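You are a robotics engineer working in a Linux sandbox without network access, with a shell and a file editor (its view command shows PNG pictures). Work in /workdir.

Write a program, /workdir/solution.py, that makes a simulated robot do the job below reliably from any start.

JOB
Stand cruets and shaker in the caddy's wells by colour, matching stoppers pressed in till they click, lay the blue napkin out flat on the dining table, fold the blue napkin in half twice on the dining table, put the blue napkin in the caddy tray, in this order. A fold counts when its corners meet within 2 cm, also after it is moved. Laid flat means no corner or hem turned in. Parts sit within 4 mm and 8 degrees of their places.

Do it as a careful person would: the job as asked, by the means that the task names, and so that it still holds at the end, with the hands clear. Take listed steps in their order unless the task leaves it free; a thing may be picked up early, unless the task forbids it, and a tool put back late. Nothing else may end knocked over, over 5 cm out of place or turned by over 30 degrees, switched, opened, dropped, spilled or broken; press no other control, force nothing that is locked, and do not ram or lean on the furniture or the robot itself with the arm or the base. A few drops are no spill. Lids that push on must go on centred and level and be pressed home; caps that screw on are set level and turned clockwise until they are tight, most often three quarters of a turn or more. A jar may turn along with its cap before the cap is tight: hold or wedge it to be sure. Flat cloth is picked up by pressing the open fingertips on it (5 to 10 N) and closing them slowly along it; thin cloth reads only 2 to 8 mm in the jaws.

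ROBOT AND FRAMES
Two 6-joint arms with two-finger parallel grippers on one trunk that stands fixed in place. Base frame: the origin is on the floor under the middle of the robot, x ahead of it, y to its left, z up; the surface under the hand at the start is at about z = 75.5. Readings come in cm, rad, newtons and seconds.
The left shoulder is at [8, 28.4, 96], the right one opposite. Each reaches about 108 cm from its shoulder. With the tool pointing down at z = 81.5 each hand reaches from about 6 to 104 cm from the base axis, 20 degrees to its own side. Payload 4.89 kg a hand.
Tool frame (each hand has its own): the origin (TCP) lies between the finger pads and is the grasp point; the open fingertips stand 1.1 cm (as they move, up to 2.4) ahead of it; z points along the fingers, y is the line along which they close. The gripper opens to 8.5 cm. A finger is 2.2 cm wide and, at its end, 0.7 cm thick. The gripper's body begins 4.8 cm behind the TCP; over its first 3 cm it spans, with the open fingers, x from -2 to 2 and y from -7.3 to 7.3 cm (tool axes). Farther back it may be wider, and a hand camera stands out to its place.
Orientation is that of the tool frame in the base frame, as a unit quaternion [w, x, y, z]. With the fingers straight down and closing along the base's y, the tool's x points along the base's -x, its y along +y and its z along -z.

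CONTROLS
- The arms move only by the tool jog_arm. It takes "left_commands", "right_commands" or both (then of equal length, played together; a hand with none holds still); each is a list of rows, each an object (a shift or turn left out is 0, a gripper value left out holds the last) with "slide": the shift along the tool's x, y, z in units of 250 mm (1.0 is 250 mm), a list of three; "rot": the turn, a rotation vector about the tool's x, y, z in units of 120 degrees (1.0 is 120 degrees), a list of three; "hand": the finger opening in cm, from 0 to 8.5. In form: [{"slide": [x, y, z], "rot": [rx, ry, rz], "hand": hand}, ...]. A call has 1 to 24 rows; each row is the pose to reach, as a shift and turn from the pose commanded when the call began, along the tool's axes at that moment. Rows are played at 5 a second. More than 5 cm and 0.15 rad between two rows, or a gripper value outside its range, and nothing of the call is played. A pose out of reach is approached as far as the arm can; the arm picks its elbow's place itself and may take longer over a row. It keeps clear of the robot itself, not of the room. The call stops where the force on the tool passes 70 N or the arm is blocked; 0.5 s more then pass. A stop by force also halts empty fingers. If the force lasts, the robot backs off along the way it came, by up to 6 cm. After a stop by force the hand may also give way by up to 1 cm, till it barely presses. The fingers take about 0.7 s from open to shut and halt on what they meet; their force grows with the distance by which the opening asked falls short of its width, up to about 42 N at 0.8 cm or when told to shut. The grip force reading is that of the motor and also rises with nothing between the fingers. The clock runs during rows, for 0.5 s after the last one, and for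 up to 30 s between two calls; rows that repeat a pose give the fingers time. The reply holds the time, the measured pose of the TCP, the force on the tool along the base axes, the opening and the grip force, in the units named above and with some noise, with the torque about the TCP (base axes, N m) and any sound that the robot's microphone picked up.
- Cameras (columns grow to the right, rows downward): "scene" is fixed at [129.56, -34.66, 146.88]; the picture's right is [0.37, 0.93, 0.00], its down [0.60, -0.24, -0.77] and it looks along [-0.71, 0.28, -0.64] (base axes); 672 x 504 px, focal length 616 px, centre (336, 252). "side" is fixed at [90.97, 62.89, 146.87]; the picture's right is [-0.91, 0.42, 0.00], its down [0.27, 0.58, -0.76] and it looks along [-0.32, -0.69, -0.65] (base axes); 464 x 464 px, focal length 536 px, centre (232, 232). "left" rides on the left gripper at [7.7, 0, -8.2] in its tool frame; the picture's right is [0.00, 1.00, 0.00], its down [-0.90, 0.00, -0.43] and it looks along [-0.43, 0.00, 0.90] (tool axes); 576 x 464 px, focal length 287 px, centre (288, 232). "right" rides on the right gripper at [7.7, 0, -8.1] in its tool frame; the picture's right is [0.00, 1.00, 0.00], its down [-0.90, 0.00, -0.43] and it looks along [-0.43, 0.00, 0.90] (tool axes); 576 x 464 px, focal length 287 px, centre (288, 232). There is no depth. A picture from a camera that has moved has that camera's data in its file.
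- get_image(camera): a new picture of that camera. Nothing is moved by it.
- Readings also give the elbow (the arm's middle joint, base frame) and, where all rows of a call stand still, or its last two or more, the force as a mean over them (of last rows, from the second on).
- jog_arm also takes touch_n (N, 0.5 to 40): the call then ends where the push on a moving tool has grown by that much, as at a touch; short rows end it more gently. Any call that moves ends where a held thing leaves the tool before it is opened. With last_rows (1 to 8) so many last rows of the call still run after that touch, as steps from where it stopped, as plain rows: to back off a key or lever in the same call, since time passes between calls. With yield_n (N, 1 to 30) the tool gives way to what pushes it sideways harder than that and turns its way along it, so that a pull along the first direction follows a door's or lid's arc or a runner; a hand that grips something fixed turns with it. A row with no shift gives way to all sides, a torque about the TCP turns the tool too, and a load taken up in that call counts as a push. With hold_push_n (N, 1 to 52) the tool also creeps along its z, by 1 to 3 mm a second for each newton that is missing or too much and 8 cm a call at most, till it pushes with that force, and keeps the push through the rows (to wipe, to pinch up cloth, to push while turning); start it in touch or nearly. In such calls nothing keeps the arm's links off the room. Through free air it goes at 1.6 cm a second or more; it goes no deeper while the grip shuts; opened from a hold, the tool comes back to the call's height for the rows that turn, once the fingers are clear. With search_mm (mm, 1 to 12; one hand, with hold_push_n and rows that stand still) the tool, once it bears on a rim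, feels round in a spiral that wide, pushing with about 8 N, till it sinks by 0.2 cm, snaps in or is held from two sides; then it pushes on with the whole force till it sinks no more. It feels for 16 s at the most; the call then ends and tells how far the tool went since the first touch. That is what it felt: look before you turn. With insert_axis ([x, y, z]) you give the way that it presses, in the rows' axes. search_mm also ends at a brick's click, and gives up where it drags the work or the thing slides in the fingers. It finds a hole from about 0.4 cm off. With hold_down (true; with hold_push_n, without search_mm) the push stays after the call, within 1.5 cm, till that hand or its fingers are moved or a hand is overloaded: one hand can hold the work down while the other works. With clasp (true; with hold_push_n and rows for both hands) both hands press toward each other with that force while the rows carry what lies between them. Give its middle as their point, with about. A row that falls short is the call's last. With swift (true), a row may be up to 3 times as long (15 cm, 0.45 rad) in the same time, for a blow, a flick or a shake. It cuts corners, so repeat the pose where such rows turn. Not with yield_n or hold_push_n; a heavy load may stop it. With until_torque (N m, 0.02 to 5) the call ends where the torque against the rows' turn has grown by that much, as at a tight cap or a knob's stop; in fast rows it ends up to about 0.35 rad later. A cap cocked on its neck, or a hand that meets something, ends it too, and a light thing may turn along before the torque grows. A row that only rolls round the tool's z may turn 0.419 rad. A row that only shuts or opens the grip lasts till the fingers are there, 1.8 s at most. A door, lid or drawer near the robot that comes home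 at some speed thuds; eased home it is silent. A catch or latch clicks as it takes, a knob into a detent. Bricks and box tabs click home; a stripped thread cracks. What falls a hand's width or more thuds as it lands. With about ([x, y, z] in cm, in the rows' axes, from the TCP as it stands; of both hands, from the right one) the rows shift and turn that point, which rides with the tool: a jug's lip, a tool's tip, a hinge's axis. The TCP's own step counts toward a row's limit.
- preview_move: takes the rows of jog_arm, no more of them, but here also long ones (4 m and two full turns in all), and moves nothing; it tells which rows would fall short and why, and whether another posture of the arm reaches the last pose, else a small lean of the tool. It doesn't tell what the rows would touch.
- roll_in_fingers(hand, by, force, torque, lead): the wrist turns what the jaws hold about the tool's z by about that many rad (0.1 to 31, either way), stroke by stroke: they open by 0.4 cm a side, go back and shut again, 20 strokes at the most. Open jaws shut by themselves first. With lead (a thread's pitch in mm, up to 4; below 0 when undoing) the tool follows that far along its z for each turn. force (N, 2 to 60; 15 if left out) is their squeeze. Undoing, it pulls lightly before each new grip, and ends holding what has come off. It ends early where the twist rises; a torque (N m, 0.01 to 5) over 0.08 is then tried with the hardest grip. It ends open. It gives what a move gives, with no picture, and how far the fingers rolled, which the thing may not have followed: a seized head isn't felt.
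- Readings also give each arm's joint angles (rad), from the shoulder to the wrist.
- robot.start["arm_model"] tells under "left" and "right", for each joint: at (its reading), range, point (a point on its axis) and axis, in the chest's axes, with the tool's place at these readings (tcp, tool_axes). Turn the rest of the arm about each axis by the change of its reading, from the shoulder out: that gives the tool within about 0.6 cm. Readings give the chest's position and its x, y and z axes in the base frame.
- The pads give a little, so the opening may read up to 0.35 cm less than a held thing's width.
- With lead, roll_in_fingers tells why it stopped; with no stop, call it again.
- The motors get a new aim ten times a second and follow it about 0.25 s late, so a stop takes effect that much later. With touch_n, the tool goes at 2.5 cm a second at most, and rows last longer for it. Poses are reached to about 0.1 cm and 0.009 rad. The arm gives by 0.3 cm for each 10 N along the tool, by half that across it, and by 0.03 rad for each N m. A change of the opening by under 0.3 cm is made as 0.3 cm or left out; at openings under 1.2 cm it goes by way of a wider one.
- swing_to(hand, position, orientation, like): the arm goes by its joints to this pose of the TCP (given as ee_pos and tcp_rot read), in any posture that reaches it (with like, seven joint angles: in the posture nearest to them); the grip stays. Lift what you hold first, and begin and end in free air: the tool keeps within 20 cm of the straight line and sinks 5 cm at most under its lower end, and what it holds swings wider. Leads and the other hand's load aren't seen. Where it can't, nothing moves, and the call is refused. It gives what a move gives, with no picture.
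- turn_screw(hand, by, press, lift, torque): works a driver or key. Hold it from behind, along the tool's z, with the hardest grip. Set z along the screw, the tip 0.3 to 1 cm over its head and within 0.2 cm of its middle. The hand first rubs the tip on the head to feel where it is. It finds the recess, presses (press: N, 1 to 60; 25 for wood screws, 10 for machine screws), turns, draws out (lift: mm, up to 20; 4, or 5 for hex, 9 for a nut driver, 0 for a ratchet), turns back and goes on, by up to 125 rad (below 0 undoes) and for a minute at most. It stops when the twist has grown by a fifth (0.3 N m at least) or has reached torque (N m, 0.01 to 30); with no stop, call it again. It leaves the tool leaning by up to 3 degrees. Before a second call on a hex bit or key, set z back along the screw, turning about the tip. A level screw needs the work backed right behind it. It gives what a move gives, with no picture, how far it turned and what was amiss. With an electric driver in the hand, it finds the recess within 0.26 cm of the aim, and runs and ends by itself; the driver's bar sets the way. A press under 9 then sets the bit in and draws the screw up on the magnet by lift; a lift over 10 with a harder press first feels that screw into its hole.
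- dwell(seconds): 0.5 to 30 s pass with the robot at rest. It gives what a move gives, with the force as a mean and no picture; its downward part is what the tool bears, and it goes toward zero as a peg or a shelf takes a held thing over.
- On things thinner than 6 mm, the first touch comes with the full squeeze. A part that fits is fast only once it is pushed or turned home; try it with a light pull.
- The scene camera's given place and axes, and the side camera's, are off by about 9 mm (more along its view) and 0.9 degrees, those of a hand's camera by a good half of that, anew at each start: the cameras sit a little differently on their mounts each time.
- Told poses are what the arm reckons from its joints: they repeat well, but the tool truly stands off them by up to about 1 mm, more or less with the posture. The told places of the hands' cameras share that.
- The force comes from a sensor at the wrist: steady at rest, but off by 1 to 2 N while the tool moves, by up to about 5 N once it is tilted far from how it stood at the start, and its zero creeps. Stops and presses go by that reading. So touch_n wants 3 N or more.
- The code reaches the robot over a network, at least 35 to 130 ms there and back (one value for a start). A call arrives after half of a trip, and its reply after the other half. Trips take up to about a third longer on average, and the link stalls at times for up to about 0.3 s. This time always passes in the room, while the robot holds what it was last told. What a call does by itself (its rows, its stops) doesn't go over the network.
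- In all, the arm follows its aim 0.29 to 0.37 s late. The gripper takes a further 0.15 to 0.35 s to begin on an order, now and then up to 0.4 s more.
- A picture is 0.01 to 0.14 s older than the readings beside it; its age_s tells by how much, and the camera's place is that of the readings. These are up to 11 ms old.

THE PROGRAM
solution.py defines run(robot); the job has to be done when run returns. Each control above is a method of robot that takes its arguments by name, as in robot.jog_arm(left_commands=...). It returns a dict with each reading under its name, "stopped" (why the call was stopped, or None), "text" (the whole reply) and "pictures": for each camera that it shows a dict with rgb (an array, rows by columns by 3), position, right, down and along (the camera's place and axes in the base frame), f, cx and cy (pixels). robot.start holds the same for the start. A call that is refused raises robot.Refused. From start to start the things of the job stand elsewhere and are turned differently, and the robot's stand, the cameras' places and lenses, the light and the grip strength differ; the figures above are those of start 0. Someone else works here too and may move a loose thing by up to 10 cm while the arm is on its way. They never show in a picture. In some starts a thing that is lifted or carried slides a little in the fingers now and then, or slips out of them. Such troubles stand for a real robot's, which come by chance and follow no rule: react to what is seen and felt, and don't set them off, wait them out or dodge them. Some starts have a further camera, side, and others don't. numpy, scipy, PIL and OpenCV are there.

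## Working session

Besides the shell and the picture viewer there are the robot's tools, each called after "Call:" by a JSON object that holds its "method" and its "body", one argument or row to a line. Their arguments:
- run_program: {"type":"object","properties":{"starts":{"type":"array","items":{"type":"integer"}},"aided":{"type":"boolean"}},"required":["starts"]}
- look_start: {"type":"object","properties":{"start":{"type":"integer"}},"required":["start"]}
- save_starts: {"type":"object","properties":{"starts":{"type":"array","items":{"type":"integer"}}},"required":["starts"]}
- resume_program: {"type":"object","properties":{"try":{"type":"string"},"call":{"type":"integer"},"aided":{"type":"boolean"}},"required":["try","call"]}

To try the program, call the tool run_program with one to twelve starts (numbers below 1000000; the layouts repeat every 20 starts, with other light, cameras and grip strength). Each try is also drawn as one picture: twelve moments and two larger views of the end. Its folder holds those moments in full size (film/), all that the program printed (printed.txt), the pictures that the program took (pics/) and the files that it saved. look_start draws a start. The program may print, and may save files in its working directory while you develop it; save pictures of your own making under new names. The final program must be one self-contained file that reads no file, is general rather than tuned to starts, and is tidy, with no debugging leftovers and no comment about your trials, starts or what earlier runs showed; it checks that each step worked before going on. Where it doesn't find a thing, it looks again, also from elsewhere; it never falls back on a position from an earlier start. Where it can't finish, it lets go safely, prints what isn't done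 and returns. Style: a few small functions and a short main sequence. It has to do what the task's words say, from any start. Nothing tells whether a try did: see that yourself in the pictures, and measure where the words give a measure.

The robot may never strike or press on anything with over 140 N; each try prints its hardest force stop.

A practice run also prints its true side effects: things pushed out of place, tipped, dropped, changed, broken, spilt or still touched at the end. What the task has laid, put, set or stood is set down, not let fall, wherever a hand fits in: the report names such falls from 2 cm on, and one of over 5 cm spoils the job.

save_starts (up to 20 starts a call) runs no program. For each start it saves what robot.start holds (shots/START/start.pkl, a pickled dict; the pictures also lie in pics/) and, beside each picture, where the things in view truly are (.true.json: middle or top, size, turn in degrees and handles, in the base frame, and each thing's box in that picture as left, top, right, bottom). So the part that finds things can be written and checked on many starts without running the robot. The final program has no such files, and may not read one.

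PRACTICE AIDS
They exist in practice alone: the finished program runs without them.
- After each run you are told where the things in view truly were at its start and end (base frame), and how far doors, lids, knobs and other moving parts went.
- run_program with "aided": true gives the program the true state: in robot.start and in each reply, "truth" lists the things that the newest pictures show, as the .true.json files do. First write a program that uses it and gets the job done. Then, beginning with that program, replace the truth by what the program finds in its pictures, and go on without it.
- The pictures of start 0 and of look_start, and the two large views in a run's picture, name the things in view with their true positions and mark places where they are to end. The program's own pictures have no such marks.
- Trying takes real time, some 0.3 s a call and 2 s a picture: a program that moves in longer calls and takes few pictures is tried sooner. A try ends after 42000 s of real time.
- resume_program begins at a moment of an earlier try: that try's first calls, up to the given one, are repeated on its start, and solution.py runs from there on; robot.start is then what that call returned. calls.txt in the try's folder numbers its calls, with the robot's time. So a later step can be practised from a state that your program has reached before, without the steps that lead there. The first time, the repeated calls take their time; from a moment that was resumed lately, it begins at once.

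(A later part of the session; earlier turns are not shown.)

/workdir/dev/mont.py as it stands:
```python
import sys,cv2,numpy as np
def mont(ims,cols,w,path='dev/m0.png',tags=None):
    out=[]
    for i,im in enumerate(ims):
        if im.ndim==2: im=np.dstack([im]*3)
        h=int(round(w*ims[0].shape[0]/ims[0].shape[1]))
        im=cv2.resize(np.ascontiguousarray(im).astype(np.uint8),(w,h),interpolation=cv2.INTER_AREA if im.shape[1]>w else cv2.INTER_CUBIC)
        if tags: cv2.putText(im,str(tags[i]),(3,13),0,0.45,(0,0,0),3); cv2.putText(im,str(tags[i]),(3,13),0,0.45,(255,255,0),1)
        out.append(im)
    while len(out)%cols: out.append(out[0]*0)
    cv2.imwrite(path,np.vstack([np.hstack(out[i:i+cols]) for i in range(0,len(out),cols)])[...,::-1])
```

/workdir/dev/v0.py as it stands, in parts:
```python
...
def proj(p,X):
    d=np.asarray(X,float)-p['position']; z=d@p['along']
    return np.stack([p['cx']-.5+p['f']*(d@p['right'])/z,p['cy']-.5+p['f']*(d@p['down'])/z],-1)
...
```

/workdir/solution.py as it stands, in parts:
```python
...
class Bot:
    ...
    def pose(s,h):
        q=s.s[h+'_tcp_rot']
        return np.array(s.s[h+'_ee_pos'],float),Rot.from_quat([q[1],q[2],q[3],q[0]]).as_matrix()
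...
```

Call:
{"method": "run_program", "body": {
  "starts": [1,2,3,4,5,7,9,10],
  "aided": true
}}

```text
start 1: the program ran to its end; ended at 274 s after 171 calls; force stops 0; side effects: none; picture: runs/018_start1/film.png
truly, at the start (base frame, cm): table caddy middle [66.2, -32.2, 77.0], turned -87.0 degrees; soy cruet middle [66.9, 27.5, 80.0], turned -94.0 degrees; vinegar cruet middle [75.1, 35.9, 80.0], turned -94.0 degrees; chili cruet middle [74.4, 26.9, 80.0], turned -94.0 degrees; sesame shaker middle [67.6, 36.5, 79.2], turned -94.0 degrees; black stopper middle [60.2, 38.0, 77.0], turned -94.0 degrees; white stopper middle [59.4, 27.0, 77.0], turned -94.0 degrees; red stopper middle [59.8, 32.5, 77.0], turned -94.0 degrees; blue napkin middle [66.5, 2.1, 77.4], its own corners [[57.6, -4.1, 75.7], [60.0, 4.9, 75.6], [64.3, 16.3, 77.3], [77.2, -3.7, 75.6]], 33% lying open; dining table top [85.0, 0.0, 75.5], turned 90.0 degrees; caddy tray top [63.1, -32.3, 76.1], turned -87.0 degrees; yellow drying tray middle [66.8, 32.0, 76.0], turned -94.0 degrees
truly, at the end (base frame, cm): table caddy middle [66.2, -31.8, 77.0], turned -89.0 degrees; soy cruet middle [76.4, -23.8, 80.1], turned -93.0 degrees; vinegar cruet middle [76.4, -29.0, 80.1], turned -96.0 degrees; chili cruet middle [76.6, -34.3, 80.1], turned -96.0 degrees; sesame shaker middle [76.5, -39.4, 79.3], turned -98.0 degrees; black stopper middle [76.3, -23.8, 84.4], turned -88.0 degrees; white stopper middle [76.4, -29.0, 84.3], turned -88.0 degrees; red stopper middle [76.6, -34.3, 84.3], turned -90.0 degrees; blue napkin middle [66.5, 2.1, 77.4], its own corners [[57.6, -4.1, 75.7], [60.0, 4.9, 75.6], [64.3, 16.3, 77.3], [77.2, -3.7, 75.6]], 33% lying open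; dining table top [85.0, 0.0, 75.5], turned 90.0 degrees; caddy tray top [63.1, -31.9, 76.1], turned -89.0 degrees; yellow drying tray middle [66.8, 32.0, 76.0], turned -94.0 degrees
SLID right sesame shaker [ 0.09 -0.11 -0.49] 0 63.5 3.73
well sesame shaker [76.77, -39.37, 83.71] 3.73
search [76.26, -39.16, 81.72]
CADDY ([66.1, -31.7, 77.0], 0)
well chili cruet [76.46, -34.23, 83.43] 3.75
search [76.43, -34.25, 81.29]
CADDY ([66.2, -31.8, 77.0], 0)
CADDY ([66.2, -31.8, 77.0], 0)
whi 86.91 35 snap
CADDY ([66.2, -31.8, 77.0], 0)
red 86.78 15 snap
CADDY ([66.2, -31.8, 77.0], 0)
bla 87.46 50 None

start 2: the program ran to its end; ended at 242 s after 167 calls; force stops 0; side effects: none; picture: runs/018_start2/film.png
truly, at the start (base frame, cm): table caddy middle [76.0, -36.0, 77.0], turned -90.0 degrees; soy cruet middle [74.6, 22.7, 80.0], turned -91.0 degrees; vinegar cruet middle [82.2, 31.7, 80.0], turned -91.0 degrees; chili cruet middle [82.1, 22.7, 80.0], turned -91.0 degrees; sesame shaker middle [74.7, 31.7, 79.2], turned -91.0 degrees; black stopper middle [67.2, 32.8, 77.0], turned -91.0 degrees; white stopper middle [67.1, 21.8, 77.0], turned -91.0 degrees; red stopper middle [67.2, 27.3, 77.0], turned -91.0 degrees; blue napkin middle [76.5, -2.9, 77.4], its own corners [[67.6, -9.1, 75.7], [70.0, -0.1, 75.6], [74.3, 11.3, 77.3], [87.2, -8.7, 75.6]], 33% lying open; dining table top [95.0, -5.0, 75.5], turned 90.0 degrees; caddy tray top [72.9, -36.0, 76.1], turned -90.0 degrees; yellow drying tray middle [74.2, 27.2, 76.0], turned -91.0 degrees
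truly, at the end (base frame, cm): table caddy middle [76.0, -36.0, 77.0], turned -90.0 degrees; soy cruet middle [86.2, -28.2, 80.1], turned -91.0 degrees; vinegar cruet middle [86.2, -33.5, 80.1], turned -91.0 degrees; chili cruet middle [86.3, -38.7, 80.1], turned -91.0 degrees; sesame shaker middle [86.2, -43.8, 79.3], turned -91.0 degrees; black stopper middle [86.2, -28.2, 84.3], turned -90.0 degrees; white stopper middle [86.2, -33.5, 84.3], turned -90.0 degrees; red stopper middle [86.3, -38.7, 84.3], turned -90.0 degrees; blue napkin middle [76.5, -2.9, 77.4], its own corners [[67.6, -9.1, 75.7], [70.0, -0.1, 75.6], [74.3, 11.3, 77.3], [87.2, -8.7, 75.6]], 33% lying open; dining table top [95.0, -5.0, 75.5], turned 90.0 degrees; caddy tray top [72.9, -36.0, 76.1], turned -90.0 degrees; yellow drying tray middle [74.2, 27.2, 76.0], turned -91.0 degrees; juice jug middle [128.0, -42.0, 82.0], turned 0.0 degrees
whi 86.75 25 snap
red 86.82 35 snap
bla 86.7 15 snap

start 3: the program ran to its end; ended at 309 s after 175 calls; force stops 0; side effects: none; picture: runs/018_start3/film.png
truly, at the start (base frame, cm): table caddy middle [65.7, -36.7, 77.0], turned -91.0 degrees; soy cruet middle [63.9, 22.6, 80.0], turned -102.0 degrees; vinegar cruet middle [73.2, 29.8, 80.0], turned -102.0 degrees; chili cruet middle [71.3, 21.0, 80.0], turned -102.0 degrees; sesame shaker middle [65.8, 31.4, 79.2], turned -102.0 degrees; black stopper middle [58.7, 34.0, 77.0], turned -102.0 degrees; white stopper middle [56.4, 23.2, 77.0], turned -102.0 degrees; red stopper middle [57.6, 28.6, 77.0], turned -102.0 degrees; blue napkin middle [66.5, -2.9, 77.4], its own corners [[57.6, -9.1, 75.7], [60.0, -0.1, 75.6], [64.3, 11.3, 77.3], [77.2, -8.7, 75.6]],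 33% lying open; dining table top [85.0, -5.0, 75.5], turned 90.0 degrees; caddy tray top [62.6, -36.6, 76.1], turned -91.0 degrees; yellow drying tray middle [64.4, 27.1, 76.0], turned -102.0 degrees
truly, at the end (base frame, cm): table caddy middle [65.9, -35.8, 77.0], turned -93.0 degrees; soy cruet middle [45.8, -8.6, 77.4], turned -60.0 degrees; vinegar cruet middle [76.3, -33.7, 80.1], turned -103.0 degrees; chili cruet middle [76.0, -38.9, 80.1], turned -100.0 degrees; sesame shaker middle [75.6, -44.1, 79.3], turned -103.0 degrees; black stopper middle [76.1, -29.1, 77.1], turned -104.0 degrees; white stopper middle [76.2, -34.4, 85.1], turned -103.0 degrees; red stopper middle [76.0, -38.9, 84.9], turned -107.0 degrees; blue napkin middle [66.5, -2.9, 77.4], its own corners [[57.6, -9.1, 75.7], [60.0, -0.1, 75.6], [64.3, 11.3, 77.3], [77.2, -8.7, 75.6]], 33% lying open; dining table top [85.0, -5.0, 75.5], turned 90.0 degrees; caddy tray top [62.8, -35.6, 76.1], turned -93.0 degrees; yellow drying tray middle [64.4, 27.1, 76.0], turned -102.0 degrees
LIFT right soy cruet 27.8 stopped in row 3 (right hand): the held thing left the tool; the commanded pose is now the measured one None [52.11, -9.97, 90.49] 2.57
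  -> ([46.3, -11.0, 77.4], 90) None
LYING soy cruet ([46.3, -11.0, 77.4], 90)
SLID right sesame shaker [ 0.09 -0.18 -0.83] 2 67.1 3.72
well sesame shaker [75.79, -44.67, 84.01] 3.72
search [75.25, -44.42, 81.97]
SLID left chili cruet [-0.04 -0.01 -0.4 ] 0 101.7 3.72
put chili cruet 0.36 3.72 stopped in row 6 (left hand): the force on the tool changed 
SLID right chili cruet [ 0.02 -0.23 -1.24] 1 121.6 3.72
well chili cruet [75.89, -39.5, 82.48] 3.72
well vinegar cruet [76.02, -34.34, 83.38] 3.72
search [76.23, -33.72, 81.39]
CADDY ([65.9, -35.8, 77.0], 0)
whi 87.46 50 None
CADDY ([65.9, -35.7, 77.0], 0)
red 87.47 50 None
CADDY ([65.9, -35.8, 77.0], 0)
bla 86.02 50 None

start 4: the program ran to its end; ended at 296 s after 176 calls; force stops 0; side effects: none; picture: runs/018_start4/film.png
truly, at the start (base frame, cm): table caddy middle [65.8, -36.9, 77.0], turned -92.0 degrees; soy cruet middle [65.0, 22.8, 80.0], turned -93.0 degrees; vinegar cruet middle [72.9, 31.5, 80.0], turned -93.0 degrees; chili cruet middle [72.5, 22.5, 80.0], turned -93.0 degrees; sesame shaker middle [65.4, 31.8, 79.2], turned -93.0 degrees; black stopper middle [57.9, 33.2, 77.0], turned -93.0 degrees; white stopper middle [57.4, 22.2, 77.0], turned -93.0 degrees; red stopper middle [57.7, 27.7, 77.0], turned -93.0 degrees; blue napkin middle [66.5, -2.9, 77.4], its own corners [[57.6, -9.1, 75.7], [60.0, -0.1, 75.6], [64.3, 11.3, 77.3], [77.2, -8.7, 75.6]], 33% lying open; dining table top [85.0, -5.0, 75.5], turned 90.0 degrees; caddy tray top [62.7, -36.8, 76.1], turned -92.0 degrees; yellow drying tray middle [64.7, 27.4, 76.0], turned -93.0 degrees
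truly, at the end (base frame, cm): table caddy middle [65.9, -36.3, 77.0], turned -93.0 degrees; soy cruet middle [76.5, -29.1, 80.1], turned -104.0 degrees; vinegar cruet middle [76.2, -34.3, 80.1], turned -96.0 degrees; chili cruet middle [75.9, -39.4, 80.1], turned -93.0 degrees; sesame shaker middle [75.7, -44.6, 79.3], turned -101.0 degrees; black stopper middle [76.5, -29.1, 84.4], turned -110.0 degrees; white stopper middle [76.2, -34.2, 84.4], turned -99.0 degrees; red stopper middle [75.9, -39.4, 84.4], turned -107.0 degrees; blue napkin middle [66.5, -2.9, 77.4], its own corners [[57.6, -9.1, 75.7], [60.0, -0.1, 75.6], [64.3, 11.3, 77.3], [77.2, -8.7, 75.6]], 33% lying open; dining table top [85.0, -5.0, 75.5], turned 90.0 degrees; caddy tray top [62.8, -36.1, 76.1], turned -93.0 degrees; yellow drying tray middle [64.7, 27.4, 76.0], turned -93.0 degrees
well sesame shaker [75.73, -45.02, 83.27] 3.76
search [75.78, -44.43, 81.29]
CADDY ([65.9, -36.1, 77.0], 0)
well chili cruet [75.92, -39.87, 83.66] 3.8
search [75.92, -39.5, 81.27]
CADDY ([65.8, -36.2, 77.0], 0)
well vinegar cruet [76.14, -34.65, 83.66] 3.8
search [76.24, -34.24, 81.28]
CADDY ([65.8, -36.2, 77.0], 0)
whi 87.47 50 None
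CADDY ([65.8, -36.2, 77.0], 0)
red 87.42 50 None
CADDY ([65.9, -36.3, 77.0], 0)
bla 87.42 50 None

start 5: the program ran to its end; ended at 251 s after 160 calls; force stops 0; side effects: none; picture: runs/018_start5/film.png
truly, at the start (base frame, cm): table caddy middle [64.9, -42.2, 77.0], turned -93.0 degrees; soy cruet middle [63.0, 17.6, 80.0], turned -96.0 degrees; vinegar cruet middle [71.4, 25.8, 80.0], turned -96.0 degrees; chili cruet middle [70.5, 16.9, 80.0], turned -96.0 degrees; sesame shaker middle [63.9, 26.6, 79.2], turned -96.0 degrees; black stopper middle [56.5, 28.3, 77.0], turned -96.0 degrees; white stopper middle [55.4, 17.4, 77.0], turned -96.0 degrees; red stopper middle [56.0, 22.9, 77.0], turned -96.0 degrees; blue napkin middle [66.5, -7.9, 77.4], its own corners [[57.6, -14.1, 75.7], [60.0, -5.1, 75.6], [64.3, 6.3, 77.3], [77.2, -13.7, 75.6]], 33% lying open; dining table top [85.0, -10.0, 75.5], turned 90.0 degrees; caddy tray top [61.8, -42.1, 76.1], turned -93.0 degrees; yellow drying tray middle [62.9, 22.2, 76.0], turned -96.0 degrees
truly, at the end (base frame, cm): table caddy middle [64.9, -42.2, 77.0], turned -93.0 degrees; soy cruet middle [75.6, -34.9, 80.1], turned -99.0 degrees; vinegar cruet middle [75.2, -40.2, 80.1], turned -99.0 degrees; chili cruet middle [75.1, -45.3, 80.1], turned -99.0 degrees; sesame shaker middle [64.4, 20.2, 77.9], turned -179.0 degrees; black stopper middle [75.6, -34.9, 84.3], turned -98.0 degrees; white stopper middle [75.2, -40.2, 84.3], turned -99.0 degrees; red stopper middle [75.1, -45.3, 84.3], turned -100.0 degrees; blue napkin middle [66.5, -7.9, 77.4], its own corners [[57.6, -14.1, 75.7], [60.0, -5.1, 75.6], [64.3, 6.3, 77.3], [77.2, -13.7, 75.6]], 33% lying open;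 dining table top [85.0, -10.0, 75.5], turned 90.0 degrees; caddy tray top [61.8, -42.1, 76.1], turned -93.0 degrees; yellow drying tray middle [62.9, 22.2, 76.0], turned -96.0 degrees; juice jug middle [118.0, -47.0, 82.0], turned 0.0 degrees
MOVED left sesame shaker [63.9 26.6 79.2] ([64.5, 20.7, 79.2], 0) 37.9
SLID left sesame shaker [12.42 35.23 -9.69] 90 51.3 3.69
put sesame shaker -0.68 3.69 None
MOVED right sesame shaker [ 52.  -15.   75.5] ([64.4, 20.2, 77.9], 90) 62.4
LYING sesame shaker ([64.4, 20.2, 77.9], 90)
whi 86.72 15 snap
red 86.82 25 snap
bla 86.69 25 snap

start 7: the program ran to its end; ended at 188 s after 126 calls; force stops 0; side effects: tc sesame on the floor; picture: runs/018_start7/film.png
truly, at the start (base frame, cm): table caddy middle [69.8, -31.9, 77.0], turned -91.0 degrees; soy cruet middle [71.5, 26.7, 80.0], turned -86.0 degrees; vinegar cruet middle [78.4, 36.2, 80.0], turned -86.0 degrees; chili cruet middle [79.0, 27.2, 80.0], turned -86.0 degrees; sesame shaker middle [70.9, 35.7, 79.2], turned -86.0 degrees; black stopper middle [63.3, 36.2, 77.0], turned -86.0 degrees; white stopper middle [64.1, 25.2, 77.0], turned -86.0 degrees; red stopper middle [63.7, 30.7, 77.0], turned -86.0 degrees; blue napkin middle [71.5, 2.1, 77.4], its own corners [[62.6, -4.1, 75.7], [65.0, 4.9, 75.6], [69.3, 16.3, 77.3], [82.2, -3.7, 75.6]], 33% lying open; dining table top [90.0, 0.0, 75.5], turned 90.0 degrees; caddy tray top [66.7, -31.9, 76.1], turned -91.0 degrees; yellow drying tray middle [70.7, 31.2, 76.0], turned -86.0 degrees
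truly, at the end (base frame, cm): table caddy middle [69.8, -31.9, 77.0], turned -91.0 degrees; soy cruet middle [80.2, -24.2, 80.1], turned -87.0 degrees; vinegar cruet middle [55.0, 0.1, 77.4], turned 78.0 degrees; chili cruet middle [64.0, -6.7, 77.4], turned -99.0 degrees; sesame shaker middle [26.8, -10.4, 1.9], turned -162.0 degrees; black stopper middle [57.0, -6.6, 76.6], turned -11.0 degrees; white stopper middle [52.9, -8.5, 76.5], turned -32.0 degrees; red stopper middle [56.4, -9.5, 76.5], turned 56.0 degrees; blue napkin middle [71.6, 2.1, 77.3], its own corners [[62.8, -4.7, 75.6], [65.0, 4.9, 75.6], [69.3, 16.3, 77.3], [82.3, -3.7, 75.6]], 33% lying open; dining table top [90.0, 0.0, 75.5], turned 90.0 degrees; caddy tray top [66.7, -31.9, 76.1], turned -91.0 degrees; yellow drying tray middle [70.7, 31.2, 76.0], turned -86.0 degrees
LIFT right sesame shaker 59.1 stopped in row 3 (right hand): the held thing left the tool; the commanded pose is now the measured one thud [57.02, -5.01, 90.46] 2.64
  -> ([53.6, -5.3, 77.4], 90) None
LYING sesame shaker ([53.6, -5.3, 77.4], 90)
put chili cruet 2.98 3.75 stopped in row 3 (left hand): the force on the tool changed 
MOVED right chili cruet [57.  -5.  75.5] ([62.0, -6.5, 77.4], 90) 86.4
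LYING chili cruet ([62.0, -6.5, 77.4], 90)
put vinegar cruet 0.24 3.81 stopped in row 6 (left hand): the force on the tool changed 
MOVED right vinegar cruet [57.  -5.  75.5] ([54.5, -2.6, 77.4], 90) 111.7
LYING vinegar cruet ([54.5, -2.6, 77.4], 90)
put white stopper 2.83 2.16 stopped in row 2 (left hand): the force on the tool changed 
MOVED right white stopper [57.  -5.  75.5] ([52.9, -8.5, 76.5], 180) 135.1
LYING white stopper ([52.9, -8.5, 76.5], 180)
put red stopper 2.73 2.16 stopped in row 2 (left hand): the force on the tool changed 
MOVED right red stopper [57.  -5.  75.5] ([56.4, -9.5, 76.5], 180) 159.3
LYING red stopper ([56.4, -9.5, 76.5], 180)
put black stopper 2.52 2.16 stopped in row 2 (left hand): the force on the tool changed 
MOVED right black stopper [57.  -5.  75.5] ([57.0, -6.6, 76.6], 90) 184.0
LYING black stopper ([57.0, -6.6, 76.6], 90)

start 9: the program crashed; ended at 11 s after 10 calls; force stops 0; side effects: tc soy is still touched; picture: runs/018_start9/film.png
truly, at the start (base frame, cm): table caddy middle [64.9, -46.1, 77.0], turned -90.0 degrees; soy cruet middle [65.6, 12.5, 80.0], turned -87.0 degrees; vinegar cruet middle [72.7, 21.9, 80.0], turned -87.0 degrees; chili cruet middle [73.1, 12.9, 80.0], turned -87.0 degrees; sesame shaker middle [65.2, 21.5, 79.2], turned -87.0 degrees; black stopper middle [57.6, 22.1, 77.0], turned -87.0 degrees; white stopper middle [58.2, 11.1, 77.0], turned -87.0 degrees; red stopper middle [57.9, 16.6, 77.0], turned -87.0 degrees; blue napkin middle [66.5, -12.9, 77.4], its own corners [[57.6, -19.1, 75.7], [60.0, -10.1, 75.6], [64.3, 1.3, 77.3], [77.2, -18.7, 75.6]], 33% lying open; dining table top [85.0, -15.0, 75.5], turned 90.0 degrees; caddy tray top [61.8, -46.1, 76.1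], turned -90.0 degrees; yellow drying tray middle [64.9, 17.0, 76.0], turned -87.0 degrees
truly, at the end (base frame, cm): table caddy middle [64.9, -46.1, 77.0], turned -90.0 degrees; soy cruet middle [54.3, -15.0, 89.2], turned -87.0 degrees; vinegar cruet middle [72.7, 21.9, 80.0], turned -87.0 degrees; chili cruet middle [73.1, 12.9, 80.0], turned -87.0 degrees; sesame shaker middle [65.2, 21.5, 79.2], turned -87.0 degrees; black stopper middle [57.6, 22.1, 77.0], turned -87.0 degrees; white stopper middle [58.2, 11.1, 77.0], turned -87.0 degrees; red stopper middle [57.9, 16.6, 77.0], turned -87.0 degrees; blue napkin middle [66.5, -12.9, 77.4], its own corners [[57.6, -19.1, 75.7], [60.0, -10.1, 75.6], [64.3, 1.3, 77.3], [77.2, -18.7, 75.6]], 33% lying open; dining table top [85.0, -15.0, 75.5], turned 90.0 degrees; caddy tray top [61.8, -46.1, 76.1], turned -90.0 degrees; yellow drying tray middle [64.9, 17.0, 76.0], turned -87.0 degrees
Traceback (most recent call last):
  File "solution.py", line 137, in run
    try: job(b)
         ~~~^^^
  File "solution.py", line 152, in job
    put(b,'left',relay,TZ+g,w,n); b.move(left=(LP,Y(0),8.5)); break
    ~~~^^^^^^^^^^^^^^^^^^^^^^^^^
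  File "solution.py", line 131, in put
    r=b.move(**{h:(P(xy,z-.6),None)},step=.4,kw=dict(touch_n=3))
  File "solution.py", line 40, in move
    return s.play(paths,**kw)
           ~~~~~~^^^^^^^^^^^^
  File "solution.py", line 29, in play
    rep=s.upd(s.r.jog_arm(**{h+'_commands':s.rows(h,p[i:i+24]) for h,p in paths.items()},**kw))
              ~~~~~~~~~~~^^^^^^^^^^^^^^^^^^^^^^^^^^^^^^^^^^^^^^^^^^^^^^^^^^^^^^^^^^^^^^^^^^^^^
Refused: row 1 steps farther than a row can; nothing moved

start 10: the program ran to its end; ended at 238 s after 160 calls; force stops 0; side effects: none; picture: runs/018_start10/film.png
truly, at the start (base frame, cm): table caddy middle [65.6, -37.1, 77.0], turned -93.0 degrees; soy cruet middle [62.7, 21.8, 80.0], turned -93.0 degrees; vinegar cruet middle [70.7, 30.4, 80.0], turned -93.0 degrees; chili cruet middle [70.2, 21.4, 80.0], turned -93.0 degrees; sesame shaker middle [63.2, 30.8, 79.2], turned -93.0 degrees; black stopper middle [55.8, 32.2, 77.0], turned -93.0 degrees; white stopper middle [55.2, 21.3, 77.0], turned -93.0 degrees; red stopper middle [55.5, 26.7, 77.0], turned -93.0 degrees; blue napkin middle [66.5, -2.9, 77.4], its own corners [[57.6, -9.1, 75.7], [60.0, -0.1, 75.6], [64.3, 11.3, 77.3], [77.2, -8.7, 75.6]], 33% lying open; dining table top [85.0, -5.0, 75.5], turned 90.0 degrees; caddy tray top [62.5, -37.0, 76.1], turned -93.0 degrees; yellow drying tray middle [62.5, 26.3, 76.0], turned -93.0 degrees
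truly, at the end (base frame, cm): table caddy middle [66.1, -37.1, 77.0], turned -93.0 degrees; soy cruet middle [76.6, -29.8, 80.1], turned -95.0 degrees; vinegar cruet middle [76.3, -35.0, 80.1], turned -95.0 degrees; chili cruet middle [70.7, 9.0, 77.4], turned 58.0 degrees; sesame shaker middle [75.9, -45.4, 79.3], turned -109.0 degrees; black stopper middle [76.6, -29.8, 84.4], turned -100.0 degrees; white stopper middle [76.3, -35.0, 84.3], turned -95.0 degrees; red stopper middle [75.2, -40.2, 77.2], turned -89.0 degrees; blue napkin middle [66.5, -2.9, 77.4], its own corners [[57.6, -9.1, 75.7], [60.0, -0.1, 75.7], [64.2, 11.4, 77.2], [77.3, -8.6, 75.6]], 32% lying open; dining table top [85.0, -5.0, 75.5], turned 90.0 degrees; caddy tray top [63.0, -37.0, 76.1], turned -93.0 degrees; yellow drying tray middle [62.5, 26.3, 76.0], turned -93.0 degrees
LIFT left chili cruet 76.8 stopped in row 3 (left hand): the held thing left the tool; the commanded pose is now the measured one None [70.19, 21.39, 90.54] 2.67
  -> ([70.7, 9.0, 77.4], 90) None
LYING chili cruet ([70.7, 9.0, 77.4], 90)
whi 86.79 35 snap
red 85.93 50 None
CADDY ([66.0, -37.1, 77.0], 0)
bla 87.36 50 None
```

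```bash
cd /workdir; python3 - <<'E'
import sys,pickle; sys.path.insert(0,'dev')
from mont import *
ims=[];tags=[]
for s in (3,5,7,10):
    L=pickle.load(open(f'runs/018_start{s}/log.pkl','rb'))
    for i,p in enumerate(L):
        if p['tag']=='lost' or (s==5 and p['tag']=='held' and i in (5,)) or (s==3 and p['tag']=='held' and i in (1,7,11)) or (s==7 and i==len(L)-1): ims.append(p['rgb']); tags.append(f"{s} {i} {p['cam']} {p['tag']}")
mont(ims,4,440,tags=tags)
E
sed -n '24,40p' runs/018_start5/calls.txt | tr '\n' ';'
```

```text
24 37.9 s jog_arm;25 38.0 s get_image;26 39.2 s jog_arm;27 41.5 s jog_arm;28 47.2 s jog_arm;29 48.6 s jog_arm;30 51.3 s jog_arm;31 51.5 s get_image;32 52.8 s jog_arm;33 54.8 s jog_arm;34 56.4 s jog_arm;35 57.7 s jog_arm;36 60.0 s jog_arm;37 62.4 s jog_arm;38 62.5 s get_image;39 63.7 s jog_arm;40 67.1 s jog_arm;
```

View /workdir/dev/m0.png

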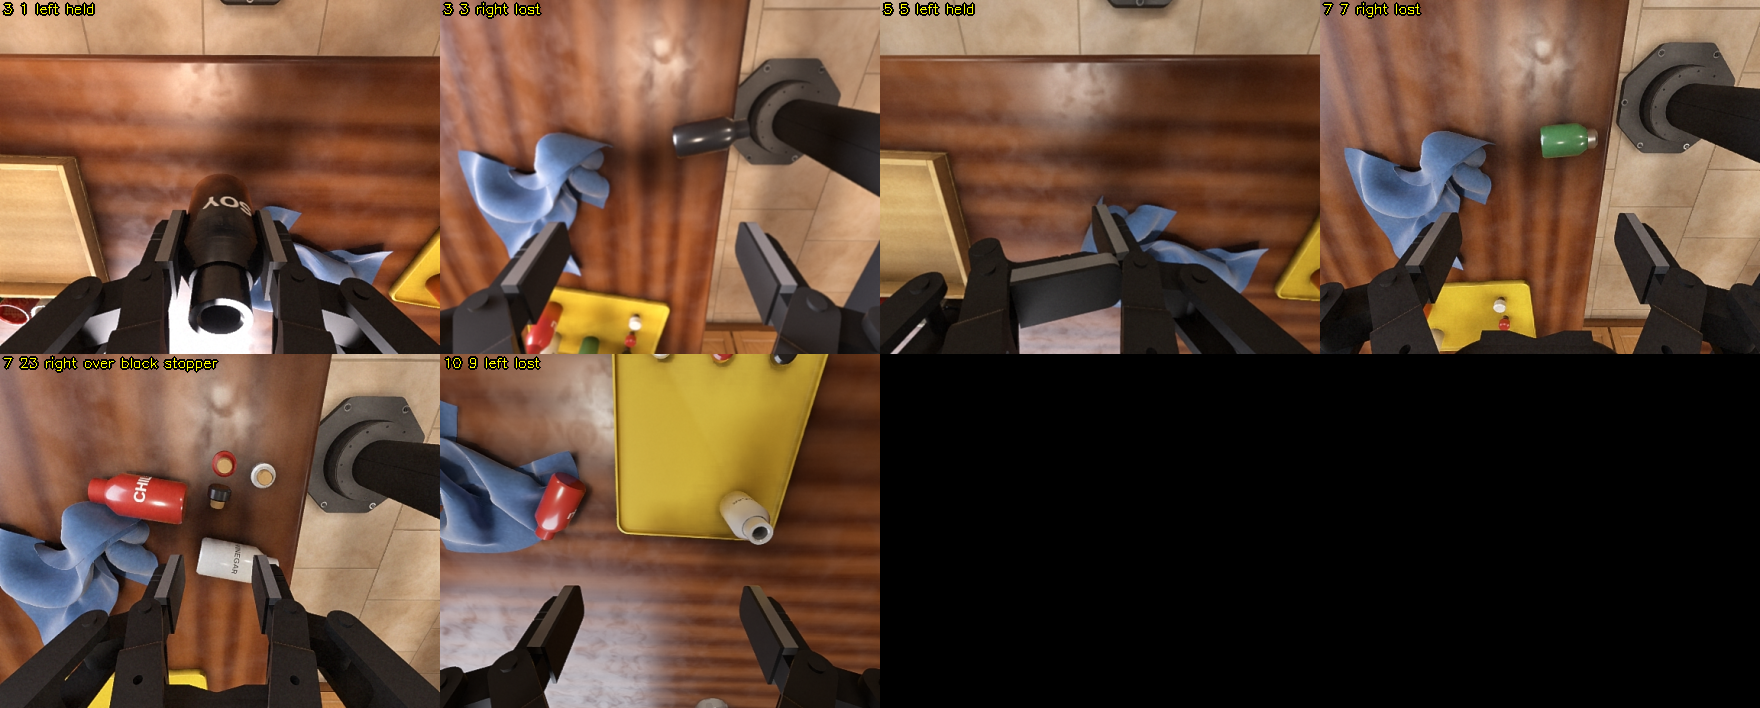

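```bash
cd /workdir; python3 - <<'E'
import sys,pickle; sys.path.insert(0,'dev')
L=pickle.load(open(f'runs/018_start7/log.pkl','rb'))
for t in L[-1]['truth']:
    if t.get('tilt'): print(t)
print({k:v for k,v in L[-1].items() if k not in('rgb','truth')})
E
cat > dev/t3.py <<'E'
from v0 import *
import glob,json
# colour statistics on known things
rows={}
for f in sorted(glob.glob('/workdir/runs/01[58]_start*/log.pkl')):
    for p in pickle.load(open(f,'rb')):
        if p['cam'] not in('left','right') or p['tag'] in('held','side'): continue
        im=cv2.GaussianBlur(p['rgb'],(0,0),1); hsv=cv2.cvtColor(im,cv2.COLOR_RGB2HSV_FULL).astype(float)
        for t in p['truth']:
            n=t['name']
            if not any(k in n for k in('cruet','shaker','stopper')) or t['tilt']>5: continue
            c=np.array(t['centre']); c[2]=t['foot_top_z'][1] if 'stop' in n else t['foot_top_z'][0]+(5.6 if 'cruet' in n else 4)
            if 'stop' not in n:
                v=p['position']-c; v[2]=0; c+=1.6*v/np.linalg.norm(v)
            u,v=proj(p,c).round().astype(int)
            if 5<u<570 and 5<v<270: rows.setdefault(n,[]).append(hsv[v,u])
for n,r in rows.items():
    r=np.array(r); r[:,0]=(r[:,0]*360/256+60)%360-60; r[:,1:]/=255
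    print(n,len(r),[np.percentile(r[:,k],[2,10,50,90,98]).round(2).tolist() for k in range(3)])
E
cd dev; python3 t3.py
```

```text
{'name': 'vinegar cruet', 'centre': [55.0, 0.1, 77.4], 'size': [3.8, 3.8, 8.0], 'yaw': 78.0, 'tilt': 90, 'foot_top_z': [74.7, 80.1]}
{'name': 'chili cruet', 'centre': [64.0, -6.7, 77.4], 'size': [3.8, 3.8, 8.0], 'yaw': -99.0, 'tilt': 90, 'foot_top_z': [74.8, 80.0]}
{'name': 'sesame shaker', 'centre': [26.8, -10.4, 1.9], 'size': [3.8, 3.8, 6.4], 'yaw': -162.0, 'tilt': 90, 'foot_top_z': [-0.6, 4.4]}
{'name': 'black stopper', 'centre': [57.0, -6.6, 76.6], 'size': [2.2, 2.1, 2.0], 'yaw': -11.0, 'tilt': 90, 'foot_top_z': [75.2, 78.1]}
{'name': 'white stopper', 'centre': [52.9, -8.5, 76.5], 'size': [2.2, 2.1, 2.0], 'yaw': -32.0, 'tilt': 180, 'foot_top_z': [75.5, 77.5]}
{'name': 'red stopper', 'centre': [56.4, -9.5, 76.5], 'size': [2.2, 2.1, 2.0], 'yaw': 56.0, 'tilt': 180, 'foot_top_z': [75.5, 77.5]}
{'position': array([ 56.96, -12.72,  96.18]), 'right': array([-1.0e+00, -3.4e-03,  2.0e-04]), 'down': array([-0.0031,  0.9039,  0.4277]), 'along': array([-0.0016,  0.4277, -0.9039]), 'f': 287.4, 'cx': 288.0, 'cy': 232.0, 'age_s': 0.028, 'tag': 'over black stopper', 'cam': 'right', 'pose': (array([56.94, -4.96, 87.98]), array([[ 0.00141742, -0.99999501, -0.00282484],
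       [-0.99999501, -0.00140943, -0.00282884],
       [ 0.00282484,  0.00282884, -0.99999201]])), 'w': 3.99}
soy cruet 33 [[13.56, 15.75, 32.34, 39.38, 43.71], [0.2, 0.31, 0.6, 0.83, 0.88], [0.05, 0.16, 0.25, 0.52, 0.83]]
vinegar cruet 39 [[21.15, 25.31, 33.75, 39.66, 46.69], [0.06, 0.1, 0.25, 0.33, 0.37], [0.53, 0.61, 0.74, 0.92, 0.99]]
chili cruet 30 [[5.03, 5.62, 11.25, 18.28, 21.46], [0.79, 0.81, 0.86, 0.9, 0.91], [0.4, 0.47, 0.6, 0.76, 0.85]]
sesame shaker 39 [[39.38, 47.81, 70.31, 108.56, 114.24], [0.4, 0.42, 0.54, 0.65, 0.79], [0.3, 0.37, 0.45, 0.56, 0.78]]
black stopper 60 [[8.44, 15.33, 22.5, 35.44, 44.49], [0.07, 0.12, 0.26, 0.45, 0.75], [0.1, 0.11, 0.16, 0.29, 0.51]]
white stopper 46 [[0.0, 25.31, 35.16, 62.58, 181.97], [0.0, 0.01, 0.06, 0.14, 0.22], [0.69, 0.75, 0.91, 1.0, 1.0]]
red stopper 53 [[2.87, 4.22, 5.62, 19.41, 194.85], [0.01, 0.09, 0.76, 0.81, 0.83], [0.48, 0.5, 0.69, 0.98, 1.0]]
```

```bash
cd /workdir; mkdir -p src; cat > src/a_base.py <<'E'
from collections import namedtuple

import cv2
import numpy as np
from scipy.optimize import least_squares
from scipy.spatial.transform import Rotation

TABLE = 75.5
HANDS = ('left', 'right')
SIDE = {'left': 1, 'right': -1}
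ARM_BASE = {'left': np.array([6.0, 42.0]), 'right': np.array([6.0, -42.0])}
OPEN, SHUT = 8.5, 0.0

Aim = namedtuple('Aim', 'xy z yaw lean grip', defaults=[None] * 5)


class Trouble(Exception):
    """A step did not work out."""


def unit(degrees):
    return np.array([np.cos(np.radians(degrees)), np.sin(np.radians(degrees))])


def bearing(v):
    return np.degrees(np.arctan2(v[1], v[0]))


def length(v):
    return np.linalg.norm(v, axis=-1)


def at_height(xy, z):
    xy = np.asarray(xy, float)
    return np.concatenate([xy, np.full(xy.shape[:-1] + (1,), z)], -1)


def fingertip(opening):
    """How far the fingertips stand ahead of the TCP."""
    return float(np.interp(opening, [0, 2.5, 4, 6, 8.5], [2.38, 2.37, 2.26, 1.89, 1.07]))


def tool_rotation(yaw, lean):
    """The tool points down, turned by yaw, with its top tipped toward lean (degrees)."""
    tipped = Rotation.from_rotvec([-lean[1], lean[0], 0], degrees=True)
    return tipped * Rotation.from_euler('yz', [180, yaw], degrees=True)


class Bot:
    """The robot with its latest readings and the corrections of its hand cameras."""

    def __init__(self, robot):
        self.robot = robot
        self.state = dict(robot.start)
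        self.mount = {hand: np.zeros(6) for hand in HANDS}
        self.heard = ''

    def position(self, hand):
        return np.array(self.state[hand + '_ee_pos'], float)

    def rotation(self, hand):
        return Rotation.from_quat(np.roll(self.state[hand + '_tcp_rot'], -1))

    def opening(self, hand):
        return self.state[hand + '_grip_width']

    def force(self, hand):
        return np.array(self.state[hand + '_ft_force'], float)

    def posture(self, hand):
        """x, y, z, yaw and lean of a tool, the yaw within the wrist's range."""
        rotation = self.rotation(hand)
        up = rotation.apply([0, 0, -1])
        lean = unit(bearing(up)) * np.degrees(np.arctan2(length(up[:2]), up[2]))
        yaw = (tool_rotation(0, lean).inv() * rotation).as_euler('zyx', degrees=True)[0]
        low = -180 - 30 * SIDE[hand]
        return np.r_[self.position(hand), (-yaw - low) % 360 + low, lean]

    def rows(self, hand, steps):
        origin, back = self.position(hand), self.rotation(hand).inv()
        return [{'slide': (back.apply(pose[:3] - origin) / 25).tolist(),
                 'rot': ((back * tool_rotation(pose[3], pose[4:])).as_rotvec(degrees=True) / 120).tolist(),
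                 **({} if grip is None else {'hand': float(grip)})} for pose, grip in steps]

    def steps(self, paths, step):
        """Cuts the hands' ways from aim to aim into rows that they play together."""
        last = {hand: self.posture(hand) for hand in paths}
        steps = {hand: [] for hand in paths}
        for aims in zip(*paths.values()):
            legs = {}
            for hand, aim in zip(paths, aims):
                goal = last[hand].copy()
                for part, value in zip((slice(2), 2, 3, slice(4, 6)), aim):
                    goal[part] = goal[part] if value is None else value
                legs[hand] = goal - last[hand]
            count = int(max(max(length(leg[:3]) / step, (abs(leg[3]) + length(leg[4:])) / 7.5)
                            for leg in legs.values())) + 1
            for hand, aim in zip(paths, aims):
                steps[hand] += [(last[hand] + legs[hand] * (k + 1) / count, aim.grip) for k in range(count)]
                last[hand] = last[hand] + legs[hand]
        return steps

    def move(self, paths, step=4.0, **options):
        """Takes each hand through its aims; returns why it was stopped, or None."""
        steps = self.steps(paths, step)
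        self.heard = ''
        for first in range(0, len(steps[next(iter(paths))]), 24):
            rows = {hand + '_commands': self.rows(hand, steps[hand][first:first + 24]) for hand in paths}
            try:
                reply = self.robot.jog_arm(**rows, **options)
            except self.robot.Refused as refusal:
                raise Trouble(f'a move was refused: {refusal}')
            self.state.update(reply)
            self.heard += reply.get('heard') or ''
            if reply['stopped']:
                return reply['stopped']
        return None

    def go(self, hand, *aims, **options):
        return self.move({hand: aims}, **options)

    def wait(self, seconds):
        self.state.update(self.robot.dwell(seconds=seconds))

    def view(self, camera):
        reply = self.robot.get_image(camera=camera)
        self.state.update(reply)
        return View(reply['pictures'][camera], self.mount.get(camera, np.zeros(6)))


class View:
    """A picture and its camera, corrected by a shift and a turn in the camera's own axes."""

    def __init__(self, picture, mount):
        self.picture, self.rgb = picture, picture['rgb']
        axes = np.array([picture['right'], picture['down'], picture['along']], float).T
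        self.eye = np.asarray(picture['position'], float) + axes @ mount[:3]
        self.axes = axes @ Rotation.from_rotvec(mount[3:]).as_matrix()
        self.f, self.centre = picture['f'], np.array([picture['cx'], picture['cy']]) - 0.5

    def pixels(self, points):
        local = (points - self.eye) @ self.axes
        return self.centre + self.f * local[..., :2] / np.maximum(local[..., 2:], 1e-3)

    def on_plane(self, pixels, z):
        rays = at_height((pixels - self.centre) / self.f, 1.0) @ self.axes.T
        return (self.eye + rays * (z - self.eye[2]) / rays[..., 2:])[..., :2]

    def sample(self, points, image=None):
        u, v = np.moveaxis(self.pixels(points).astype(np.float32), -1, 0)
        return cv2.remap(self.rgb if image is None else image, u, v, cv2.INTER_LINEAR)


def grid(centre, half, cell):
    offsets = np.arange(-round(half / cell), round(half / cell) + 1) * cell
    return np.asarray(centre) + np.stack(np.meshgrid(offsets, offsets, indexing='ij'), -1)
E
cat > dev/hook.py <<'E'


import pickle as _pk
LOG=[]; TAG=['']
_view=Bot.view
def _logview(self,camera):
    v=_view(self,camera); p=dict(v.picture,cam=camera,tag=TAG[0],truth=self.state.get('truth'),mount=self.mount.get(camera,np.zeros(6)).copy(),t=self.state['t'])
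    if camera in HANDS: p['posture']=self.posture(camera); p['w']=self.opening(camera)
    LOG.append(p); return v
Bot.view=_logview
def pic(b,cam,tag): TAG[0]=tag; return b.view(cam)
def truth(b,n): return next((t for t in b.state.get('truth') or [] if t['name']==n),None)
def dump(): _pk.dump(LOG,open('log.pkl','wb'))
def note(*a): print(*[np.round(x,2).tolist() if isinstance(x,(np.ndarray,float,np.floating)) else x for x in a],file=open('notes.txt','a'))
E
cat > dev/e24.py <<'E'
class Skip(Exception): pass
def brief(t): return t and (t['centre'],t['tilt'])
def segdist(P,a,b):
    d=b-a; k=np.clip((P-a)@d/max(d@d,1e-9),0,1); return length(P-a-k[:,None]*d)
def rect(t,z):
    g=grid([0,0],.5,.05).reshape(-1,2)*t['size'][:2]; u=unit(t['yaw']); return at_height(t['centre'][:2]+g[:,:1]*u+g[:,1:]*[-u[1],u[0]],z)
class W: pass
def obstacles(w,skip):
    o=[w.fixed]
    for n,t in w.things.items():
        if n!=skip: o.append(at_height(t['centre'][:2]+t['size'][0]/2*np.array([unit(a) for a in range(0,360,30)]),t['foot_top_z'][1]))
    return np.vstack(o)
def route(w,name,a,b):
    O=obstacles(w,name)
    def h(a,b): return O[segdist(O[:,:2],a,b)<2.9,2].max(initial=TABLE)+2
    opts=[[a,b]]+[[a,v,b] for v in grid((a+b)/2,20,2).reshape(-1,2) if v[0]>w.near]
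    r=min(opts,key=lambda r:sum((length(q-p)+4)*(h(p,q)-TABLE+2) for p,q in zip(r,r[1:])))
    return [(p,q,h(p,q)) for p,q in zip(r,r[1:])]
def see(b,w,h,name,tag):
    pic(b,h,tag+' '+name); t=truth(b,name)
    if t is None: pic(b,'scene',tag); t=truth(b,name)
    if t is None: print('UNSEEN',name); raise Skip
    w.things[name]=t; return t
def pick(b,w,h,name,yaw,g,wo):
    for k in range(5):
        c=np.array(w.things[name]['centre'][:2]); z=w.things[name]['foot_top_z'][0]
        b.go(h,Aim(z=max(b.position(h)[2],88)),Aim(c,88,yaw,(0,0),wo))
        t=see(b,w,h,name,'over')
        if t['tilt']>10: print('LYING',name,brief(t)); raise Skip
        if length(t['centre'][:2]-c)>.25: print('MOVED',h,name,c.round(1),brief(t),b.state['t']); continue
        if b.go(h,Aim(t['centre'][:2],z+g),touch_n=6): print('DESC',name,b.position(h)); continue
        b.go(h,Aim(grip=0))
        if b.opening(h)>1: return
        print('MISS',h,name); b.go(h,Aim(grip=wo))
    raise Skip
def carry(b,w,h,name,to,g,yaw):
    legs=route(w,name,b.position(h)[:2],to); aims=[]
    for p,q,z in legs: aims+=[Aim(z=z+g,grip=0),Aim(q,grip=0,yaw=yaw)]
    note(name,h,[(q.round(0).tolist(),round(z,1)) for p,q,z in legs])
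    st=b.go(h,*aims,step=3)
    if st or b.opening(h)<1:
        print('SLIP',h,name,b.state['t'],(st or '')[11:18],b.heard,b.position(h),b.opening(h),'base',round(b.position(h)[2]-g,1))
        b.go(h,Aim(grip=6)); b.go(h,Aim(z=94,grip=OPEN)); t=see(b,w,h,name,'lost'); b.wait(2); print('  ->',brief(t),brief(see(b,w,h,name,'lost')))
        return False
    pic(b,h,'held '+name); t=truth(b,name)
    if t:
        d=np.array(t['centre'])-b.position(h); d[2]=t['foot_top_z'][0]-b.position(h)[2]+g
        if np.abs(d).max()>.2 or t['tilt']>1: print('SLID',h,name,d.round(2),t['tilt'],b.opening(h))
    return True
def run(robot):
    b=Bot(robot)
    try: job(b)
    finally: dump()
def job(b):
    w=W(); cd=truth(b,'table caddy'); tb=np.array(truth(b,'dining table')['top'][:2]); w.near=tb[0]-34
    v=View(b.state['pictures']['right'],np.zeros(6)); G=grid(tb+[-20,0],20,1); f=v.sample(at_height(G,76.5)).astype(float)
    w.fixed=np.vstack([rect(cd,78.5),rect(truth(b,'yellow drying tray'),76.6),at_height(G[((f[...,2]-f[...,0])/(f[...,2]+f[...,0]+20)>.15)],82)])
    w.things={t['name']:t for t in b.state['truth'] if any(k in t['name'] for k in('cruet','shaker','stopper'))}
    relay=tb+[-29,-13]; park={'left':Aim(relay+[5,42],98,0,(0,0),OPEN),'right':Aim(relay+[5,-28],98,0,(0,0),OPEN)}
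    b.move({h:[park[h]] for h in HANDS})
    order=['sesame shaker','chili cruet','vinegar cruet','soy cruet']
    for n,c in [('soy cruet',0),('chili cruet',0),('sesame shaker',0),('vinegar cruet',0),('white stopper','vinegar cruet'),('red stopper','chili cruet'),('black stopper','soy cruet')]:
      try:
        for k in range(5):
            h='right' if length(w.things[n]['centre'][:2]-ARM_BASE['right'])<80 else 'left'
            g,wo=(3.35,4) if c else (5.1,6) if h=='right' else (4,6)
            pick(b,w,h,n,0 if h=='left' else -90,g,wo)
            if h=='left':
                if carry(b,w,h,n,relay,g,0):
                    b.go(h,Aim(z=TABLE+g-.5),touch_n=3); b.go(h,Aim(grip=wo)); b.go(h,Aim(z=90)); see(b,w,h,n,'put')
                b.go(h,Aim(z=92),park[h]); continue
            cy=cd['yaw']+90; well=lambda: cd['centre'][:2]+10.2*unit(cd['yaw']+90)+5.2*(order.index(c or n)-1.5)*unit(cd['yaw']+180)
            if not carry(b,w,h,n,np.array(w.things[c]['centre'][:2]) if c else well(),g,cy-90): 
                b.go(h,Aim(z=92),park[h]); continue
            cd=truth(b,'table caddy') or cd
            if not c:
                b.go(h,Aim(well())); b.go(h,Aim(z=80.7),touch_n=4)
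                if b.position(h)[2]>82.9:
                    b.go(h,Aim(),Aim(),hold_push_n=8,search_mm=5); print('search',n,b.position(h))
                b.go(h,Aim(grip=5.2))
            else:
                b.go(h,Aim((truth(b,c) or w.things[c])['centre'][:2])); b.go(h,Aim(z=86),touch_n=4); z=b.position(h)[2]
                for F in (15,25,35,50):
                    b.go(h,*[Aim()]*4,hold_push_n=F)
                    if b.heard: break
                print(n[:3],z,F,b.heard,end='; ')
                b.go(h,Aim(z=b.position(h)[2]+F*.03)); b.go(h,Aim(grip=4))
            b.go(h,Aim(z=92)); see(b,w,h,n,'set'); b.go(h,park[h]); break
      except Skip:
        b.move({h:[Aim(z=96),park[h]] for h in HANDS})
E
cat src/a_base.py dev/hook.py dev/e24.py > solution.py; python3 - <<'E'
import pickle,numpy as np
exec(open('/workdir/solution.py').read())
class R: start=pickle.load(open('/workdir/shots/0/start.pkl','rb'))
b=Bot(R); print(tool_rotation(30,(0,0)).as_matrix().round(2), tool_rotation(0,(45,0)).apply([0,0,-1]))
for yaw,lean in ((30,(10,-20)),(-170,(0,0)),(170,(-45,3))):
    b.state['right_tcp_rot']=np.roll(tool_rotation(yaw,lean).as_quat(),1); print(b.posture('right').round(2))
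E
```

```text
[[-0.87 -0.5   0.  ]
 [-0.5   0.87  0.  ]
 [-0.    0.   -1.  ]] [0.70710678 0.         0.70710678]
[ 64.09 -17.76 107.96  30.    10.   -20.  ]
[ 64.09 -17.76 107.96 190.     0.     0.  ]
[ 64.09 -17.76 107.96 170.   -45.     3.  ]
```

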